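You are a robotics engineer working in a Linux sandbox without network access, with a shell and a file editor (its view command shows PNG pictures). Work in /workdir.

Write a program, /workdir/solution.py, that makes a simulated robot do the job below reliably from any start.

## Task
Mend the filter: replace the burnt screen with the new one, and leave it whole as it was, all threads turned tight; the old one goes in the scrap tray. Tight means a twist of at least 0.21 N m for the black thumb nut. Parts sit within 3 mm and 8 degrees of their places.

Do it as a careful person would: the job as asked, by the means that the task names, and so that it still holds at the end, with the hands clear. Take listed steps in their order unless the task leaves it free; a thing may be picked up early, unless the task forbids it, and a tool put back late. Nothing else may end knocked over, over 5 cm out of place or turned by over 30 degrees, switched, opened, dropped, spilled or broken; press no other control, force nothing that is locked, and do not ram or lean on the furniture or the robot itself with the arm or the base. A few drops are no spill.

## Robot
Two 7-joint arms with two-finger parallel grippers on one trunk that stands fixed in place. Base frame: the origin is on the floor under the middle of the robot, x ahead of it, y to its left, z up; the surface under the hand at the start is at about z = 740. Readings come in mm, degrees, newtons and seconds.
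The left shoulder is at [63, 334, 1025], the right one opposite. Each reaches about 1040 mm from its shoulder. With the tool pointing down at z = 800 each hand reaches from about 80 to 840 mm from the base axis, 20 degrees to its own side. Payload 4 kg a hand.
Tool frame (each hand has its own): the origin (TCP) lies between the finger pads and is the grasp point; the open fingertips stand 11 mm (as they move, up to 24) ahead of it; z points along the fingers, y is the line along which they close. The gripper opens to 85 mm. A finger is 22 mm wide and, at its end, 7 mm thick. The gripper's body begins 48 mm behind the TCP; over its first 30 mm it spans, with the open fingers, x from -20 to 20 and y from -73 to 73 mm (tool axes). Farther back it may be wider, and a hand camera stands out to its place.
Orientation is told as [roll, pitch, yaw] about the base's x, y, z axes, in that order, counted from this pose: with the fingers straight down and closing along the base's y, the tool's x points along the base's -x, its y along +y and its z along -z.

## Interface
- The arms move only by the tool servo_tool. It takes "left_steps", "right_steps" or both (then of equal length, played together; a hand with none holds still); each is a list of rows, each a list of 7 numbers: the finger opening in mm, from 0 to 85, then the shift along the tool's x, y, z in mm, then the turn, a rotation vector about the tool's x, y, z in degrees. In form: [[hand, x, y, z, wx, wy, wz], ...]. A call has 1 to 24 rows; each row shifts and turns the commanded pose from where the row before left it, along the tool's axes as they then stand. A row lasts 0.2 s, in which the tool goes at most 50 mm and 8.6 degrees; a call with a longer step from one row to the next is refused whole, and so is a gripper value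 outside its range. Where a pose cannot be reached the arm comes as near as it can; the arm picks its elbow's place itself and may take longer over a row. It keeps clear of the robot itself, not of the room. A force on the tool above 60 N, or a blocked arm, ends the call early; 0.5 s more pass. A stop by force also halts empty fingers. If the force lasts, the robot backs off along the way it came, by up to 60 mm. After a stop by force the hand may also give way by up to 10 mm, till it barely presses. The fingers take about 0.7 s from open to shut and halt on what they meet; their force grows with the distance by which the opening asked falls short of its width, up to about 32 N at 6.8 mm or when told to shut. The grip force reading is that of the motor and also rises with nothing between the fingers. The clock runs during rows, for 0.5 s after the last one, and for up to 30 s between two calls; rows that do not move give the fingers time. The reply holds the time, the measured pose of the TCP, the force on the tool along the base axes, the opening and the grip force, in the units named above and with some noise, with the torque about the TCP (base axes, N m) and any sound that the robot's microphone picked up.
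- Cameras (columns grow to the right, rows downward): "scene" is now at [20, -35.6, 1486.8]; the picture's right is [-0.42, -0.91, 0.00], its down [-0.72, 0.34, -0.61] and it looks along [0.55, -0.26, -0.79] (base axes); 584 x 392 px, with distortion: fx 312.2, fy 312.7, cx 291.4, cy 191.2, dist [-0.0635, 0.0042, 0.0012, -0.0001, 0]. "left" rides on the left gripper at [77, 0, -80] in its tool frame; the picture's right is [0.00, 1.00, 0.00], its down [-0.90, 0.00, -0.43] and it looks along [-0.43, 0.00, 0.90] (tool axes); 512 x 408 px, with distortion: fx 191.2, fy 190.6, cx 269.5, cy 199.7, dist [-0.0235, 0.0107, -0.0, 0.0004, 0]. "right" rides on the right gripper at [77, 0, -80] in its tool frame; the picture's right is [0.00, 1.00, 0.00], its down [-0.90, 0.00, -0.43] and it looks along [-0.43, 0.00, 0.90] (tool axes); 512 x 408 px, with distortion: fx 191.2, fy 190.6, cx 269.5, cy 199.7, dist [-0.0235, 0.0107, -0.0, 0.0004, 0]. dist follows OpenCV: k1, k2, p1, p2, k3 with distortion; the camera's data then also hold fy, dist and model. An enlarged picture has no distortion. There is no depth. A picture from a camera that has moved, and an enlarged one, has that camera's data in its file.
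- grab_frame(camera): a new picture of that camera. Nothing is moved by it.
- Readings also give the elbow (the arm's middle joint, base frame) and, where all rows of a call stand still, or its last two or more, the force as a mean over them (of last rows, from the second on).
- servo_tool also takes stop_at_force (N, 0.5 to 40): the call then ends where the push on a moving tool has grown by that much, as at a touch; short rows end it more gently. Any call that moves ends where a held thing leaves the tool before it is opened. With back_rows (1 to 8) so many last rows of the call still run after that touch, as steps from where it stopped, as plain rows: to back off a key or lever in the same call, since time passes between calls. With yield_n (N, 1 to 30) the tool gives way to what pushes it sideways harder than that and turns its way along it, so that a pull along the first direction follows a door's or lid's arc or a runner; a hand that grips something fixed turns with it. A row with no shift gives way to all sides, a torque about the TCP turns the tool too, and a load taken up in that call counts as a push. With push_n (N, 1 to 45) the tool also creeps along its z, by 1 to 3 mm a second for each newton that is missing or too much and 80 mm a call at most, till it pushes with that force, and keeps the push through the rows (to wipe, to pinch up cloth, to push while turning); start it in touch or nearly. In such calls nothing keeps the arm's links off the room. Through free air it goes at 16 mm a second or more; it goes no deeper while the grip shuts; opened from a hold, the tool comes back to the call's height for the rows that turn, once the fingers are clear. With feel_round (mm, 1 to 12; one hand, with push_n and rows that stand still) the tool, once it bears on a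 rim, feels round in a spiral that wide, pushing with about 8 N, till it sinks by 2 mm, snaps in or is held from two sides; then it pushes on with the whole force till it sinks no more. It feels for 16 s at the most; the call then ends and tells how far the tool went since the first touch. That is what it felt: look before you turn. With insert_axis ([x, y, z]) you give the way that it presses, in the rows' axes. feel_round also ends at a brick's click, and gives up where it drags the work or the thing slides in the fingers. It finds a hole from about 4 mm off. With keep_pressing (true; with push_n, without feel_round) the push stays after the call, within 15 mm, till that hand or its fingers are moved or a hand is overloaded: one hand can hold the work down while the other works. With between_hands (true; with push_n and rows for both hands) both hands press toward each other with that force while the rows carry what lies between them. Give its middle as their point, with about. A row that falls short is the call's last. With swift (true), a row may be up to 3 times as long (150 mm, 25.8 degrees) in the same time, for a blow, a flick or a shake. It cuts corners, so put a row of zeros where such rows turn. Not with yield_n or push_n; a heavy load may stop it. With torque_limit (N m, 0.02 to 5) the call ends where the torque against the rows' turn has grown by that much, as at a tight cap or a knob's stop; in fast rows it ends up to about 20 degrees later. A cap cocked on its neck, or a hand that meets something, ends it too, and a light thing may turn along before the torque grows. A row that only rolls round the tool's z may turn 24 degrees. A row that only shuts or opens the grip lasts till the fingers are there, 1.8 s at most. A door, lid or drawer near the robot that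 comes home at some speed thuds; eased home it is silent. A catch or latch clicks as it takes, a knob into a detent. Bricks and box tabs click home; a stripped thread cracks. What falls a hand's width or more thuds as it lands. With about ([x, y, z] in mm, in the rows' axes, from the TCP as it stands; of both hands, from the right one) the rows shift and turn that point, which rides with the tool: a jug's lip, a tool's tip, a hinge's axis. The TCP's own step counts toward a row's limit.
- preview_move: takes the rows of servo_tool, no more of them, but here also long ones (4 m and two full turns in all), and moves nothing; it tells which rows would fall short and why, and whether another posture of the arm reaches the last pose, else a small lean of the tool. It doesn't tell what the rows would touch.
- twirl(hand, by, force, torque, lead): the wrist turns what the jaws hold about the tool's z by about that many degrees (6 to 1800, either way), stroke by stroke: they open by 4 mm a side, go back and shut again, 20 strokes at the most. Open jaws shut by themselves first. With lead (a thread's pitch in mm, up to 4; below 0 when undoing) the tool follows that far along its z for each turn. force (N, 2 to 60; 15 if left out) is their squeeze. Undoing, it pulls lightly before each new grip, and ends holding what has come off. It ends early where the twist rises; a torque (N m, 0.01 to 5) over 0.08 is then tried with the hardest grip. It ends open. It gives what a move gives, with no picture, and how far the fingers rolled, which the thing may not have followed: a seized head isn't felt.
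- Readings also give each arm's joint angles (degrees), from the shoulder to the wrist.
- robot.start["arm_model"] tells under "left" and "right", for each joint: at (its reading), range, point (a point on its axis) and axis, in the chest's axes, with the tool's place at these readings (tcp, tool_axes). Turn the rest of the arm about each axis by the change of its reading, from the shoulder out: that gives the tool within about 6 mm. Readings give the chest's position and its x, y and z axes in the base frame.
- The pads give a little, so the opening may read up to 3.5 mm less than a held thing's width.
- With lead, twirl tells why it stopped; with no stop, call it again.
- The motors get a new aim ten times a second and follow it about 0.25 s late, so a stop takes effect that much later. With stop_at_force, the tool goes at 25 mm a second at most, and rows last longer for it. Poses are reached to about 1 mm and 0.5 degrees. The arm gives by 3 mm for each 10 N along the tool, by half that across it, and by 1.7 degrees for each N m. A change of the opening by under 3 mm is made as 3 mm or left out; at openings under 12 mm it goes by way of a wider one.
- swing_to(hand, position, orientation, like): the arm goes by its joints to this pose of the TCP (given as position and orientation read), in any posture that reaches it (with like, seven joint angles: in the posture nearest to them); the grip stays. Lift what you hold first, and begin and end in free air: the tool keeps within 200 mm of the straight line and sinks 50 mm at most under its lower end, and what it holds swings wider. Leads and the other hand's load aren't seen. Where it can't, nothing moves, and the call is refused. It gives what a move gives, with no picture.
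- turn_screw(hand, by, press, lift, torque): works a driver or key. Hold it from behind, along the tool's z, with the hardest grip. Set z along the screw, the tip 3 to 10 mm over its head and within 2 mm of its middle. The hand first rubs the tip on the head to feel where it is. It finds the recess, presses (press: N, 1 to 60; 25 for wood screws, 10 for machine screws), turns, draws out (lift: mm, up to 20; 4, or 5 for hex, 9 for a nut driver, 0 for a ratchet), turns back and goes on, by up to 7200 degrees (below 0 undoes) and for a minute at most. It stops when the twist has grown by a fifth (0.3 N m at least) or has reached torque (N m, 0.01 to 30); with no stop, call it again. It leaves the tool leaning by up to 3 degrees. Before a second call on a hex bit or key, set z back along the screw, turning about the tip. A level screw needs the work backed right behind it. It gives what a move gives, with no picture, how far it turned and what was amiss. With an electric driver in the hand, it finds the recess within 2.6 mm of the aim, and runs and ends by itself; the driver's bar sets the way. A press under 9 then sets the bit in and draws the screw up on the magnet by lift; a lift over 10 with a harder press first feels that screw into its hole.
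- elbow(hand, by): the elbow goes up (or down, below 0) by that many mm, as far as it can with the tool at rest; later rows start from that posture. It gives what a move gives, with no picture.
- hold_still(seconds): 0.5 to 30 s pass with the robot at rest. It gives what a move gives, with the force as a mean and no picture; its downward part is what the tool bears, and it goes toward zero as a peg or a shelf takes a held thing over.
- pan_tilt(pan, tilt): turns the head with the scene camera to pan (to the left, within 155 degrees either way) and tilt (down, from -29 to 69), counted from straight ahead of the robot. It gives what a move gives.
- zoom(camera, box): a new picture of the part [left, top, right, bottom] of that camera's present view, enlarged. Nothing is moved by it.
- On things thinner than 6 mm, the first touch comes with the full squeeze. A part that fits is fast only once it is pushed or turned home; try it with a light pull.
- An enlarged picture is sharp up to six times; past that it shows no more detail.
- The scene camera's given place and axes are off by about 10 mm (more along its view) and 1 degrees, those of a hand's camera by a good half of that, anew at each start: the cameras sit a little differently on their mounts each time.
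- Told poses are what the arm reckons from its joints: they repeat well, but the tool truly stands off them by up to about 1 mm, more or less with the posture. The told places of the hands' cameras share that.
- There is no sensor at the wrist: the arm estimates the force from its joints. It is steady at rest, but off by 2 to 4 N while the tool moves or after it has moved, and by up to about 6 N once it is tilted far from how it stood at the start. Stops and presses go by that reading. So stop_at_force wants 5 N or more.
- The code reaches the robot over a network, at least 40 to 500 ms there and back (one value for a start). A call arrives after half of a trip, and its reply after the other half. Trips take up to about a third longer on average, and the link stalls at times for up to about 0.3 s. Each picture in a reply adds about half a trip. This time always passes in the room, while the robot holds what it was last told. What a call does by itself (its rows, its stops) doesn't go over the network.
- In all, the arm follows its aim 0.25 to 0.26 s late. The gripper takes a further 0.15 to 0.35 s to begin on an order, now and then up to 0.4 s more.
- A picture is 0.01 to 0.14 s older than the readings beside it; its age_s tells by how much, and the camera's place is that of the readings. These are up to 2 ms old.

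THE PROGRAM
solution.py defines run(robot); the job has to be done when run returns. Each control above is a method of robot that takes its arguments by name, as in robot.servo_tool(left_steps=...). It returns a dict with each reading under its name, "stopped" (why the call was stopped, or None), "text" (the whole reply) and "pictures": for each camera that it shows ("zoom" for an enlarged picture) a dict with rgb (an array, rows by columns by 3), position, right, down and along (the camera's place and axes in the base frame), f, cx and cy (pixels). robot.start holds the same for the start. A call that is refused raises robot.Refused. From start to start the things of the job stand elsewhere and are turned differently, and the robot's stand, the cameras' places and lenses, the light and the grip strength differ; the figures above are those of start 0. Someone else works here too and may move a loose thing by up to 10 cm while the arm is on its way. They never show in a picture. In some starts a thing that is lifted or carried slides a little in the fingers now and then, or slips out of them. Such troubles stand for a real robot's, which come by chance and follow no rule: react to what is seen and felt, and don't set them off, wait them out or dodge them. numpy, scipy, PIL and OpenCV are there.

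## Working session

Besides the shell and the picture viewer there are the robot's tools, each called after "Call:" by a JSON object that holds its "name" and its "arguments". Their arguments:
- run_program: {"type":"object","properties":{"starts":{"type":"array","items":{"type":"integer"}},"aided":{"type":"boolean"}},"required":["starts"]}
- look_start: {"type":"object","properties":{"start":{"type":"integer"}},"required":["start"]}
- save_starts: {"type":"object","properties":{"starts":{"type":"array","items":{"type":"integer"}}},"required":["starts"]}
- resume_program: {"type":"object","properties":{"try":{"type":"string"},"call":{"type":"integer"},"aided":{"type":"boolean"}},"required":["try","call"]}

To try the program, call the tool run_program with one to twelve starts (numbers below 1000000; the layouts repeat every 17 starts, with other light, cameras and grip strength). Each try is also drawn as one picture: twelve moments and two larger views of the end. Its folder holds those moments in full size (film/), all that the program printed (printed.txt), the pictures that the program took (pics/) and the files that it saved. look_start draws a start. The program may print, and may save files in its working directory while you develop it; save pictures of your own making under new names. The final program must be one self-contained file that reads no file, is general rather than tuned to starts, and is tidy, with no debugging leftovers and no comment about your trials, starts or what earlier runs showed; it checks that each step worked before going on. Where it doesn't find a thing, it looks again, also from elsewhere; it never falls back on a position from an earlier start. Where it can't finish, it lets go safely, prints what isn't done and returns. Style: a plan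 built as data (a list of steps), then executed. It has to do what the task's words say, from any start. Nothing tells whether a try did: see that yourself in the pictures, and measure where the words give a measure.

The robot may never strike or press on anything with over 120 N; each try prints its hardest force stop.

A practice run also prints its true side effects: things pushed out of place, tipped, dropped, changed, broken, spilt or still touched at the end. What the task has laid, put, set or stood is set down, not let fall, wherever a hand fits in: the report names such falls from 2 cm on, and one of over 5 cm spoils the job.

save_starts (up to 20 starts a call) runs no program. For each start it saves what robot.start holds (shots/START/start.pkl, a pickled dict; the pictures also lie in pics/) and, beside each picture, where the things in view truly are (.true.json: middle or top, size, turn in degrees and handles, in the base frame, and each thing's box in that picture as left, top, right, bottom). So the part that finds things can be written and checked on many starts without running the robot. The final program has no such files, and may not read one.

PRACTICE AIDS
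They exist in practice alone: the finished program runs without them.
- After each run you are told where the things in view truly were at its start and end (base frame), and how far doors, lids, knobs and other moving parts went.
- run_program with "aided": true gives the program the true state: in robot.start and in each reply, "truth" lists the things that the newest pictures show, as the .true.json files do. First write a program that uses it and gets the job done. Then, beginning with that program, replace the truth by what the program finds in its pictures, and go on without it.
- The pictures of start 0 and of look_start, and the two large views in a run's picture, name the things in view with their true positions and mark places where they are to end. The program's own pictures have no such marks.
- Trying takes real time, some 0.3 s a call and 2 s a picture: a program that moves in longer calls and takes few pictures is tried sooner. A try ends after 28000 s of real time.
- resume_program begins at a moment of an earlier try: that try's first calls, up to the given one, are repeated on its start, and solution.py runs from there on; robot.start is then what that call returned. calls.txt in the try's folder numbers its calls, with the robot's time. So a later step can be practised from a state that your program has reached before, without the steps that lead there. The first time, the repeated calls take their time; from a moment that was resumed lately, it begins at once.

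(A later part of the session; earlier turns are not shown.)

```bash
cd /workdir; f(){ awk -v a=$2 -v b=$3 '{n=substr($2,2)+0} n>=a && n<=b' runs/010_start$1/log.txt | grep -v "> sight\|> find_\|< sight\|< find_part\|> check" | sed 's/view, shape://; s/fit fn,.*->/fit ->/; s/servo_tool {.stop_at_force.//' | cut -c1-175; echo; }; f 6 119 135; f 4 120 131; f 2 192 203; f 7 94 108
```

```text
 369.9 #119  > arrived burnt screen, tray
 373.8 #122     T old [427.0, -153.0, 770.0] yaw -97.0 tilt 0 foot 745.0
 373.8 #122     < search dull, [ 426.5 -153.3], 35, 0.50 -> (0.97, [ 427.  -152.8  795. ], 0.00)
 373.8 #122     < fit -> ([ 426.64 -152.47  796.34], 1.00)
 373.8 #122  < arrived  -> True
 373.8 #122 > transfer new screen, filter
 373.8 #122  > take_loose new screen
 376.1 #124     < search dull, [534.34  23.53], 35, 0.50 -> (0.99, [534.34  23.53 791.  ], 0.00)
 376.1 #124     < fit -> ([534.48  23.68 790.45], 1.00)
 381.5 #126   . : 9} [534.6, 23.2, 827.2] [-0.1, 0.0, -119.9] F [1.1, 0.3, 0.1] w 46.5 j7 16.4   
 381.5 #127   < search dull, [534.48  23.68 791.  ], 10, 0.40 -> (0.74, [535.28  23.68 791.  ], 0.00)
 381.5 #127   < fit -> ([534.59  23.72 790.76], 0.92)
 385.2 #129   . : 9} [535.1, 24.0, 787.1] [0.0, 0.0, -120.4] F [0.2, 1.6, 0.0] w 46.5 j7 15.5   
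 385.2 #129   > grip new screen, [534.59  23.72 790.76]
 387.1 #130   < hold [-0.59 -0.   -3.56]
 387.1 #130  > put_on_filter 
 391.3 #133     T new [559.0, -181.0, 879.0] yaw -149.0 tilt 0 foot 854.0
 391.3 #133     < search filter, [ 601.87 -167.74], 30, 1.20 -> (0.98, [ 601.87 -167.74  778.  ], 72)
 391.3 #133     < fit -> ([ 601.77 -167.78   71.  ], 0.86)
 391.3 #134    < fit -> ([ 601.49 -167.85], 0.76)
 391.3 #134   < tip [ 601.49 -167.85] vs block [-0.28 -0.07]
 391.3 #135    < fit -> ([-0.58 -0.04 -3.71  0.16], 0.32)
 391.3 #135    < search dull, [ 558.73 -181.28  926.86], 12, 0.50 -> (0.52, [ 565.73 -179.28  912.86], 0.00)
 391.3 #135    < fit -> ([ 2.5   0.27 14.81 -1.02], 0.80)
 391.3 #135   < hold True [ 2.5   0.27 14.81] -1.02

 382.2 #120     T old [499.0, -222.0, 770.0] yaw -111.0 tilt 0 foot 745.0
 382.2 #120     < search dull, [ 498.7 -221.2], 35, 0.50 -> (0.98, [ 498.7 -221.7  795. ], 0.00)
 382.2 #120     < fit -> ([ 498.76 -221.95  795.74], 1.00)
 382.2 #120  < arrived  -> True
 382.2 #120 > transfer new screen, filter
 382.2 #120  > take_loose new screen
 386.8 #122     < search dull, [606.19 -15.12], 35, 0.50 -> (0.88, [606.19 -15.12 791.  ], 0.00)
 386.8 #122     < fit -> ([605.94 -15.21 791.46], 0.97)
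 391.9 #124   . : 9} [605.9, -15.3, 827.6] [0.0, 0.0, -104.9] F [0.3, 1.4, -0.7] w 47.2 j7 36.9   
 391.9 #125   T new [562.0, -23.0, 766.0] yaw -76.0 tilt 0 foot 741.0
 391.9 #125   < search dull, [605.94 -15.21 791.  ], 10, 0.40 -> (0.01, [598.74  -5.21 791.  ], 0.00)
 391.9 #125  ! take_loose Setback the new screen is not where it was
 391.9 #125  > recover new screen
 392.8 #126  > take_loose new screen
 395.5 #129     < search dull, [605.94 -15.21], 35, 0.50 -> (0.25, [571.44 -17.71 791.  ], 0.00)
 398.3 #131    < search dull, [ 589.5 -154. ], 218.50, 1.00, fn -> (0.98, [561.5 -23.  791. ], 0.00)

 467.8 #193     < search dull, [ 600.81 -125.52], 35, 0.50 -> (0.97, [ 601.31 -125.52  759.  ], 0.00)
 467.8 #193     < fit -> ([ 601.3  -125.57  758.96], 1.00)
 474.2 #195   . : 9} [601.4, -125.2, 795.2] [-0.3, 0.0, -150.1] F [3.0, -1.3, -0.9] w 45.9 j7 5.3   
 474.2 #196   < search dull, [ 601.3  -125.57  759.  ], 10, 0.40 -> (0.89, [ 601.3  -125.97  759.  ], 0.00)
 474.2 #196   < fit -> ([ 601.4  -125.54  759.98], 0.90)
 477.1 #198   . : 9} [601.3, -126.0, 767.3] [-0.1, 0.3, -150.1] F [2.7, -3.0, -2.5] w 45.9 j7 5.0   
 477.1 #198   > grip thumb nut, [ 601.4  -125.54  759.98]
 478.4 #199   ! grip Setback the fingers are empty
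 478.4 #199  ! take_loose Setback the fingers are empty
 478.4 #199  > recover thumb nut
 479.8 #200  > take_loose thumb nut
 482.9 #203     T nut [650.0, -76.0, 750.0] yaw 134.0 tilt 0 foot 741.0
 482.9 #203     < search dull, [ 601.3  -125.57], 35, 0.50 -> (0.01, [633.8  -92.57 759.  ], 0.00)

 342.1 #95     . : 9} [621.0, -145.3, 775.4] [-0.1, -0.3, 150.1] F [-0.7, 0.5, 1.0] w 32.8 j7 -42.0   
 344.5 #96     . : 6} [621.3, -145.3, 767.5] [-0.1, -0.3, 150.1] F [-0.1, 2.5, 2.5] w 32.8 j7 -41.9 TOUCH  
 344.5 #96     > release 
 346.9 #98   > arrived screen retainer, mat
 349.9 #101     T ring [620.0, -145.0, 746.0] yaw -100.0 tilt 0 foot 741.0
 349.9 #101     < search brass, [ 620.5 -145. ], 35, 0.50 -> (0.16, [ 621.5 -147.5  752. ], 0.00)
 352.1 #103    < search brass, [ 640.5 -205. ], 218.50, 1.00, fn -> (0.99, [ 621.5 -144.   752. ], 0.00)
 354.4 #105     < search brass, [ 621.5 -144. ], 35, 0.50 -> (0.16, [ 622.  -147.5  752. ], 0.00)
 356.3 #107    < search brass, [ 640.5 -205. ], 218.50, 1.00, fn -> (0.41, [ 540.5 -422.   752. ], 0.00)
```

```bash
cd /workdir && cat -n dev/main.py | sed -n 1,420p
```

```text
     1	"""Replace the burnt screen of the glue filter, with the right arm and its hand camera.
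     2	
     3	The filter is a stack on a threaded rod: screen, brass retainer, red bell, black thumb nut.
     4	The parts above the screen are parked on the mat, the screens are swapped, and the stack is
     5	built up again. Lengths are in mm in the base frame and angles in degrees.
     6	"""
     7	from dataclasses import dataclass, replace
     8	from itertools import chain
     9	
    10	import cv2
    11	import numpy as np
    12	from scipy.optimize import least_squares
    13	from scipy.spatial.transform import Rotation
    14	
    15	# The bench and the things on it.
    16	MAT_Z = 741.0
    17	BLOCK_Z, BLOCK_SIZE = 778.0, (102.0, 66.4)
    18	ROD_TOP, ROD_TIP = 867.0, 3.0  # the height and the radius of the rod's end face
    19	TRAY_FLOOR, TRAY_RIM, TRAY_SIZE = 745.0, 771.0, (110.0, 90.0)
    20	CLUTTER_TOP = 805.0  # what lies beside the mat is lower than this
    21	THREAD_START, PITCH = 860.0, 1.25  # the nut's foot rests at this height before it is turned
    22	TWIST = 0.32  # N m, with a margin over the 0.21 N m that counts as tight
    23	
    24	# The arm.
    25	CAMERA = np.array([77.0, 0.0, -80.0])  # in the tool frame
    26	FINGERTIPS = 24.0  # ahead of the TCP
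    27	WRIST = 310.0  # behind the TCP
    28	REACH = 724.0  # from the shoulder to the wrist
    29	STAND_OFF = 45.0  # the hand stays this far back from a place to see it past what it holds
    30	LEFT_REST = (400.0, 330.0, 1130.0)
    31	
    32	
    33	@dataclass(frozen=True)
    34	class Part:
    35	    """A round part with a bore, standing upright."""
    36	    name: str
    37	    colour: str
    38	    radius: float
    39	    face: float  # radius of its flat top
    40	    mouth: float  # radius of the bore's mouth in that top
    41	    height: float
    42	    seat: float  # height of its foot in the whole filter
    43	    grip: float  # height of the TCP over its foot
    44	
    45	    @property
    46	    def opening(self):
    47	        return 2 * self.radius + 17
    48	
    49	
    50	NUT = Part("thumb nut", "dull", 14.75, 14.1, 4.25, 18.0, 853.0, 26.5)
    51	BELL = Part("bell", "red", 23.3, 22.6, 4.5, 75.0, 778.0, 58.0)
    52	RETAINER = Part("screen retainer", "brass", 16.3, 15.5, 5.9, 11.0, 834.0, 25.5)
    53	BURNT = Part("burnt screen", "dull", 14.9, 14.5, 5.9, 50.0, 784.0, 46.0)
    54	NEW = replace(BURNT, name="new screen")
    55	
    56	# Each step: what it achieves, the method of Job that does it, and that method's arguments.
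    57	PLAN = [
    58	    ("move the left arm out of the way", "rest_left_arm"),
    59	    ("find the mat", "find_mat"),
    60	    ("find the filter and calibrate the hand camera on it", "calibrate"),
    61	    ("find the scrap tray and the new screen", "take_stock"),
    62	    ("unscrew the thumb nut and park it", "transfer", NUT, "mat"),
    63	    ("lift off the bell and park it", "transfer", BELL, "mat"),
    64	    ("lift off the screen retainer and park it", "transfer", RETAINER, "mat"),
    65	    ("put the burnt screen in the scrap tray", "transfer", BURNT, "tray"),
    66	    ("fit the new screen", "transfer", NEW, "filter"),
    67	    ("refit the screen retainer", "transfer", RETAINER, "filter"),
    68	    ("refit the bell", "transfer", BELL, "filter"),
    69	    ("start the thumb nut on its thread", "transfer", NUT, "filter"),
    70	    ("turn the thumb nut tight", "tighten"),
    71	    ("take the hand clear", "withdraw"),
    72	]
    73	
    74	
    75	class Trouble(Exception):
    76	    """A step cannot go on."""
    77	
    78	
    79	class Setback(Trouble):
    80	    """A try went wrong in a way that a new try can mend."""
    81	
    82	
    83	# ---------------------------------------------------------------------------- geometry
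    84	
    85	def about(axis, degrees):
    86	    return Rotation.from_euler(axis, degrees, degrees=True)
    87	
    88	
    89	def tool_axes(yaw, lean=0.0):
    90	    """Fingers down, turned by yaw and leaning about the line along which they close."""
    91	    return about("z", yaw) * about("y", 180 + lean)
    92	
    93	
    94	def wrap(degrees):
    95	    return (degrees + 180) % 360 - 180
    96	
    97	
    98	def at(xy, z):
    99	    return np.array([xy[0], xy[1], z], float)
   100	
   101	
   102	def circle(radius, z=0.0, start=0.0, end=360.0):
   103	    """An outline, as an array of points and one of tangents, along an arc."""
   104	    count = int((end - start) / 10)
   105	    angle = np.radians(start + (end - start) * (np.arange(count) + 0.5) / count)
   106	    x, y = np.cos(angle), np.sin(angle)
   107	    return np.array([np.c_[radius * x, radius * y, np.full(count, z)], np.c_[-y, x, 0 * x]])
   108	
   109	
   110	def rectangle(length, width):
   111	    along, one = np.linspace(-0.9, 0.9, 16), np.ones(16)
   112	    x, y = np.r_[along, one, along, -one], np.r_[-one, along, one, along]
   113	    tangents = np.repeat(np.eye(3)[[0, 1, 0, 1]], 16, axis=0)
   114	    return np.array([np.c_[x * length / 2, y * width / 2, 0 * x], tangents])
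   115	
   116	
   117	def placed(outline, origin, turn):
   118	    return np.array([turn.apply(outline[0]) + origin, turn.apply(outline[1])])
   119	
   120	
   121	def edges(part, top, eye, tilt=Rotation.identity()):
   122	    """The edges of a part that show from eye, given the middle of its top."""
   123	    outline = np.hstack([circle(part.mouth), circle(part.face, 0, -70, 70),
   124	                         circle(part.radius, -0.6, 110, 250)])
   125	    if part.height > 30:
   126	        outline = np.hstack([outline, circle(part.radius, -part.height, -50, 50)])
   127	    x, y, _ = tilt.inv().apply(eye - top)
   128	    return placed(outline, top, tilt * about("z", np.degrees(np.arctan2(y, x))))
   129	
   130	
   131	@dataclass
   132	class Box:
   133	    """The ground that a thing covers: a rectangle, grown by a radius, up to a height."""
   134	    centre: np.ndarray
   135	    size: tuple = (0.0, 0.0)
   136	    turn: float = 0.0
   137	    radius: float = 0.0
   138	    top: float = MAT_Z
   139	
   140	    def gap(self, xy):
   141	        """The distance of points from its border, below 0 inside."""
   142	        local = (xy[..., :2] - self.centre) @ about("z", self.turn).as_matrix()[:2, :2]
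   143	        out = abs(local) - np.array(self.size) / 2
   144	        return np.linalg.norm(np.maximum(out, 0), axis=-1) + np.minimum(out.max(-1), 0) - self.radius
   145	
   146	
   147	def grid(centre, count, grain):
   148	    steps = np.arange(-count, count + 1) * grain
   149	    return np.stack(np.meshgrid(steps, steps), -1) + centre[:2]
   150	
   151	
   152	# ---------------------------------------------------------------------------- pictures
   153	
   154	class View:
   155	    """A picture and its camera, whose told pose is corrected by a mount error."""
   156	
   157	    def __init__(self, picture, mount=np.zeros(6), shift=0.0):
   158	        self.rgb = cv2.GaussianBlur(picture["rgb"].astype(np.float32), (0, 0), 0.8)
   159	        self.told_axes = np.column_stack([picture["right"], picture["down"], picture["along"]])
   160	        self.told_eye = np.array(picture["position"], float) + shift
   161	        self.focal = np.array([picture["f"], picture.get("fy", picture["f"])])
   162	        self.middle = np.array([picture["cx"], picture["cy"]])
   163	        self.distortion = picture.get("dist", np.zeros(5))
   164	        self.remount(mount)
   165	
   166	    def remount(self, mount):
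   167	        self.axes = self.told_axes @ Rotation.from_rotvec(mount[3:6], degrees=True).as_matrix()
   168	        self.eye = self.told_eye + self.told_axes @ mount[:3]
   169	        return self
   170	
   171	    def project(self, points):
   172	        x, y, depth = np.moveaxis((points - self.eye) @ self.axes, -1, 0)
   173	        x, y = x / np.maximum(depth, 1), y / np.maximum(depth, 1)
   174	        k1, k2, p1, p2 = self.distortion[:4]
   175	        r2 = np.minimum(x * x + y * y, 4)
   176	        bulge = 1 + k1 * r2 + k2 * r2 * r2
   177	        return self.middle + self.focal * np.stack(
   178	            [x * bulge + 2 * p1 * x * y + p2 * (r2 + 2 * x * x),
   179	             y * bulge + 2 * p2 * x * y + p1 * (r2 + 2 * y * y)], -1)
   180	
   181	    def sample(self, pixels):
   182	        """The colours at these pixels, NaN outside the picture."""
   183	        return cv2.remap(self.rgb, pixels.astype(np.float32), None, cv2.INTER_LINEAR,
   184	                         borderMode=cv2.BORDER_CONSTANT, borderValue=(np.nan,) * 3)
   185	
   186	    def plan(self, xy, z):
   187	        """The picture as it lies on a level grid."""
   188	        return np.nan_to_num(self.sample(self.project(np.dstack([xy, np.full(xy.shape[:2], z)]))))
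   189	
   190	    def trace(self, outline, reach):
   191	        """The edges within reach of an outline: pixels, normals in mm per pixel, and weights."""
   192	        points, tangents = outline
   193	        pixels = self.project(points)
   194	        along = self.project(points + 0.1 * tangents) - pixels
   195	        along /= np.linalg.norm(along, axis=1, keepdims=True) + 1e-9
   196	        across = along[:, ::-1] * (1, -1)
   197	        scale = self.focal[0] / ((points - self.eye) @ self.axes[:, 2])
   198	        width = max(reach * np.median(scale), 2.5)
   199	        steps = np.arange(-np.ceil(2 * width) - 2, np.ceil(2 * width) + 3) / 2
   200	        line = pixels[:, None] + steps[:, None] * across[:, None]
   201	        profile = np.mean([self.sample(line + k * along[:, None]) for k in (-3, -1.5, 0, 1.5, 3)], 0)
   202	        slope = np.linalg.norm(profile[:, 2:] - profile[:, :-2], axis=2)
   203	        inside, slope = np.isfinite(slope).all(1), np.nan_to_num(slope)
   204	        left, mid, right, steps = slope[:, :-2], slope[:, 1:-1], slope[:, 2:], steps[2:-2]
   205	        peaks = mid * (mid >= left) * (mid > right)
   206	        best = np.arange(len(points)), (peaks * np.exp(-0.5 * (steps / width) ** 2)).argmax(1)
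   207	        between = (left - right)[best] / np.minimum((left - 2 * mid + right)[best], -1e-6)
   208	        offset = steps[best[1]] + 0.25 * np.clip(between, -1, 1)
   209	        weights = inside * np.clip((peaks[best] - 2) / 6, 0, 1)
   210	        return pixels + offset[:, None] * across, across / scale[:, None], weights
   211	
   212	
   213	def coloured(rgb, colour):
   214	    """Where a picture shows a colour."""
   215	    hue, saturation, value = cv2.split(cv2.cvtColor(rgb / np.float32(255), cv2.COLOR_RGB2HSV))
   216	    green = (hue > 90) & (hue < 180) & (saturation > 0.15)
   217	    masks = {
   218	        "green": green,
   219	        "orange": (hue > 8) & (hue < 65) & (saturation > 0.2),
   220	        "red": (abs(wrap(hue)) < 14) & (saturation > 0.25),
   221	        "brass": ((hue > 30) & (hue < 80) & (saturation > 0.15)) | (value > 0.9),
   222	        "dull": ~green & (saturation < 0.42),
   223	        "filter": ~green & ((saturation < 0.45) | (abs(hue - 27) > 13)),
   224	    }
   225	    return (masks[colour] & (value > 0)).astype(np.float32)
   226	
   227	
   228	@dataclass
   229	class Shape:
   230	    """A level outline round a face of one colour, and the heights and turns that it may have."""
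   231	    outline: np.ndarray
   232	    colour: str
   233	    heights: tuple
   234	    turns: tuple = (0.0,)
   235	
   236	
   237	BLOCK = Shape(rectangle(*BLOCK_SIZE), "filter", (BLOCK_Z,), tuple(range(0, 180, 4)))
   238	TRAY = Shape(rectangle(*TRAY_SIZE), "orange", (TRAY_RIM - 3,), tuple(range(0, 180, 4)))
   239	
   240	
   241	def top_of(part, feet):
   242	    outline = np.hstack([circle(part.mouth), circle(part.radius - 0.3)])
   243	    return Shape(outline, part.colour, tuple(foot + part.height for foot in feet))
   244	
   245	
   246	def search(view, shape, centre, span, grain, allowed=None):
   247	    """The best match of a shape within span of centre: score (0 to 1), place and turn."""
   248	    radii = np.linalg.norm(shape.outline[0], axis=1)
   249	    count, border = int(span / grain), int(radii.max() / grain) + 2
   250	    places = grid(centre, count, grain)
   251	    mask = 1.0 if allowed is None else allowed(places)
   252	
   253	    def mean_at(image, points, weights):
   254	        corners = np.rint(points[:, :2] / grain).astype(int) + border
   255	        return sum(weight * image[j:j + len(places), i:i + len(places)]
   256	                   for (i, j), weight in zip(corners, weights)) / len(points)
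   257	
   258	    best = (0.0, at(centre, shape.heights[0]), 0.0)
   259	    for z in shape.heights:
   260	        plan = cv2.GaussianBlur(view.plan(grid(centre, count + border, grain), z), (0, 0), 1.0)
   261	        slope = (cv2.Sobel(plan, -1, 1, 0) + 1j * cv2.Sobel(plan, -1, 0, 1)) / 8
   262	        direction = (slope ** 2).sum(2) / ((abs(slope) ** 2).sum(2) + 12)
   263	        face = coloured(plan, shape.colour)
   264	        for turn in shape.turns:
   265	            points, tangents = placed(shape.outline, 0, about("z", turn))
   266	            weights = -((tangents[:, 0] - 1j * tangents[:, 1]) ** 2).astype(np.complex64)
   267	            inner = 0.82 * points[radii > 10][::2]
   268	            score = mask * mean_at(direction, points, weights).real * mean_at(face, inner, [1] * len(inner))
   269	            peak = np.unravel_index(score.argmax(), score.shape)
   270	            if score[peak] > best[0]:
   271	                best = (score[peak], at(places[peak], z), turn)
   272	    return best
   273	
   274	
   275	def fit(model, guess, spread, reaches):
   276	    """Fit parameters so that the model's outlines lie on edges of its views.
   277	
   278	    model maps parameters to (view, outline) pairs; spread is how far they may be from the
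   279	    guess. Returns the parameters and the share of the outlines that found an edge.
   280	    """
   281	    guess, spread = np.array(guess, float), np.array(spread, float)
   282	    values = guess
   283	    for reach in reaches:
   284	        traces = [view.trace(outline, reach) for view, outline in model(values)]
   285	        weights = np.concatenate([trace[2] for trace in traces])
   286	        noise = max(reach / 4, 0.15)
   287	
   288	        def misses(values):
   289	            return np.concatenate([((view.project(outline[0]) - pixels) * normals).sum(1)
   290	                                   for (view, outline), (pixels, normals, _) in zip(model(values), traces)])
   291	
   292	        for _ in range(5):
   293	            miss = misses(values)
   294	            slopes = np.array([(misses(values + 1e-3 * step) - miss) * 1e3 for step in np.diag(spread)])
   295	            trusted = slopes * weights / (1 + (miss / noise) ** 2) / (3 * noise) ** 2
   296	            values = values - spread * np.linalg.solve(trusted @ slopes.T + np.eye(len(guess)),
   297	                                                       trusted @ miss + (values - guess) / spread)
   298	    return values, np.mean(weights * (abs(misses(values)) < 0.5))
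   299	
   300	
   301	def mat_in(view, centre, span):
   302	    """The largest green patch of the bench, if it is large enough to be the mat."""
   303	    places = grid(centre, int(span / 3), 3.0)
   304	    green = cv2.morphologyEx(coloured(view.plan(places, MAT_Z), "green"), cv2.MORPH_OPEN, np.ones((3, 3)))
   305	    count, labels, stats, _ = cv2.connectedComponentsWithStats(green.astype(np.uint8))
   306	    if count < 2 or stats[1:, cv2.CC_STAT_AREA].max() * 9 < 180 ** 2:
   307	        return None
   308	    patch = places[labels == 1 + stats[1:, cv2.CC_STAT_AREA].argmax()]
   309	    middle, size, turn = cv2.minAreaRect(patch.astype(np.float32))
   310	    return Box(np.array(middle), size, turn)
   311	
   312	
   313	# ---------------------------------------------------------------------------- the arm
   314	
   315	class Arm:
   316	    """Moves one arm to poses in the base frame and takes pictures with its camera."""
   317	
   318	    def __init__(self, robot, side):
   319	        self.robot, self.side, self.reading = robot, side, robot.start
   320	        joint = robot.start["arm_model"][side]["point"][1]
   321	        self.shoulder = robot.start["chest position"] + joint @ np.array(robot.start["chest axes"])
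   322	        self.aim = self.pose
   323	        self.opening = 85.0
   324	        self.mount = np.zeros(6)
   325	        self.shifts = []  # of the camera's place as the tool's pose gives it from its told place
   326	        self.first = self.pose, View(robot.start["pictures"][side])
   327	
   328	    @property
   329	    def pose(self):
   330	        turn = about("xyz", self.reading[f"{self.side}_orientation"])
   331	        return np.array(self.reading[f"{self.side}_position"], float), turn * tool_axes(0)
   332	
   333	    @property
   334	    def width(self):
   335	        return self.reading[f"{self.side}_width"]
   336	
   337	    @property
   338	    def yaw(self):
   339	        x, y, _ = self.aim[1].apply([0, 1, 0])
   340	        return np.degrees(np.arctan2(-x, y))
   341	
   342	    def easy_yaw(self, xy):
   343	        """The yaw at which the last joint is in the middle of its range over xy."""
   344	        x, y = xy[:2] - self.shoulder[:2]
   345	        return 180 + np.degrees(np.arctan2(y, x))
   346	
   347	    def within_reach(self, position, axes):
   348	        """The position, drawn level toward the shoulder if the arm would not reach it."""
   349	        wrist = position - axes.apply([0, 0, WRIST]) - self.shoulder
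   350	        room = np.sqrt(REACH ** 2 - wrist[2] ** 2) / np.linalg.norm(wrist[:2])
   351	        return position - at(wrist, 0) * max(1 - room, 0)
   352	
   353	    def play(self, rows, **options):
   354	        """Run rows with the present opening; returns why they were stopped, or None."""
   355	        for first in range(0, len(rows), 24):
   356	            steps = [[float(self.opening), *map(float, row)] for row in rows[first:first + 24]]
   357	            self.reading = self.robot.servo_tool(**{f"{self.side}_steps": steps}, **options)
   358	            stopped = self.reading["stopped"] or ""
   359	            if stopped or "push_n" in options:
   360	                self.aim = self.pose
   361	            if "left the tool" in stopped or (self.opening == 0 and self.width < 20):
   362	                raise Setback("the fingers are empty")
   363	            if stopped:
   364	                return stopped
   365	        return None
   366	
   367	    def move(self, position, yaw=None, lean=0.0, step=40.0, **options):
   368	        """Go in a straight line; returns False if a touch ended the move."""
   369	        for _ in range(3):
   370	            start, axes = self.aim
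   371	            turn, tilt = 0.0, np.zeros(3)
   372	            if yaw is not None:
   373	                roll = self.reading[f"{self.side}_joint angles"][6]
   374	                swing = self.easy_yaw(position) - self.easy_yaw(start)
   375	                turn = wrap(roll + yaw - self.yaw - swing) - roll + swing
   376	                tilt = ((about("z", turn) * axes).inv() * tool_axes(yaw, lean)).as_rotvec(degrees=True)
   377	            count = 1 + int(max(np.linalg.norm(position - start) / step, (abs(turn) + np.linalg.norm(tilt)) / 8))
   378	            rows, (here, facing) = [], self.aim
   379	            for share in np.arange(1, count + 1) / count:
   380	                turned = about("z", share * turn) * axes * Rotation.from_rotvec(share * tilt, degrees=True)
   381	                there = self.within_reach(start + share * (position - start), turned)
   382	                rows.append(np.r_[facing.inv().apply(there - here), (facing.inv() * turned).as_rotvec(degrees=True)])
   383	                here, facing = there, turned
   384	            stopped = self.play(rows + [np.zeros(6)], **options)
   385	            if stopped and "stop_at_force" in options:
   386	                return False
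   387	            if stopped:
   388	                raise Setback(stopped)
   389	            if self.settled(here, facing):
   390	                return True
   391	        raise Trouble("the arm does not reach its aim")
   392	
   393	    def settled(self, position, axes):
   394	        """Whether the tool came to this pose. The aim on record follows the readings slowly."""
   395	        for _ in range(3):
   396	            off, twist = self.pose[0] - position, (axes.inv() * self.pose[1]).as_rotvec()
   397	            if np.linalg.norm(off) < 2 and np.degrees(np.linalg.norm(twist)) < 1.5:
   398	                self.aim = position + 0.35 * off, axes * Rotation.from_rotvec(0.35 * twist)
   399	                return True
   400	            self.play([np.zeros(6)] * 3)
   401	        self.aim = self.pose
   402	        return False
   403	
   404	    def move_to_height(self, z, **options):
   405	        return self.move(at(self.aim[0], z), **options)
   406	
   407	    def set_opening(self, opening):
   408	        self.opening = opening
   409	        self.play([np.zeros(6)])
   410	
   411	    def grips_something(self):
   412	        self.reading = self.robot.hold_still(seconds=1.0)
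   413	        return self.opening == 0 and self.width > 20
   414	
   415	    def twirl(self, by, **options):
   416	        """Turn the nut along its thread; returns why that stopped."""
   417	        self.reading = self.robot.twirl(hand=self.side, by=by, force=30, lead=float(np.sign(by) * PITCH), **options)
   418	        self.aim = self.pose
   419	        self.opening = 0 if self.width < 2 * NUT.radius + 3 else NUT.opening
   420	        return self.reading["stopped"] or ""
```

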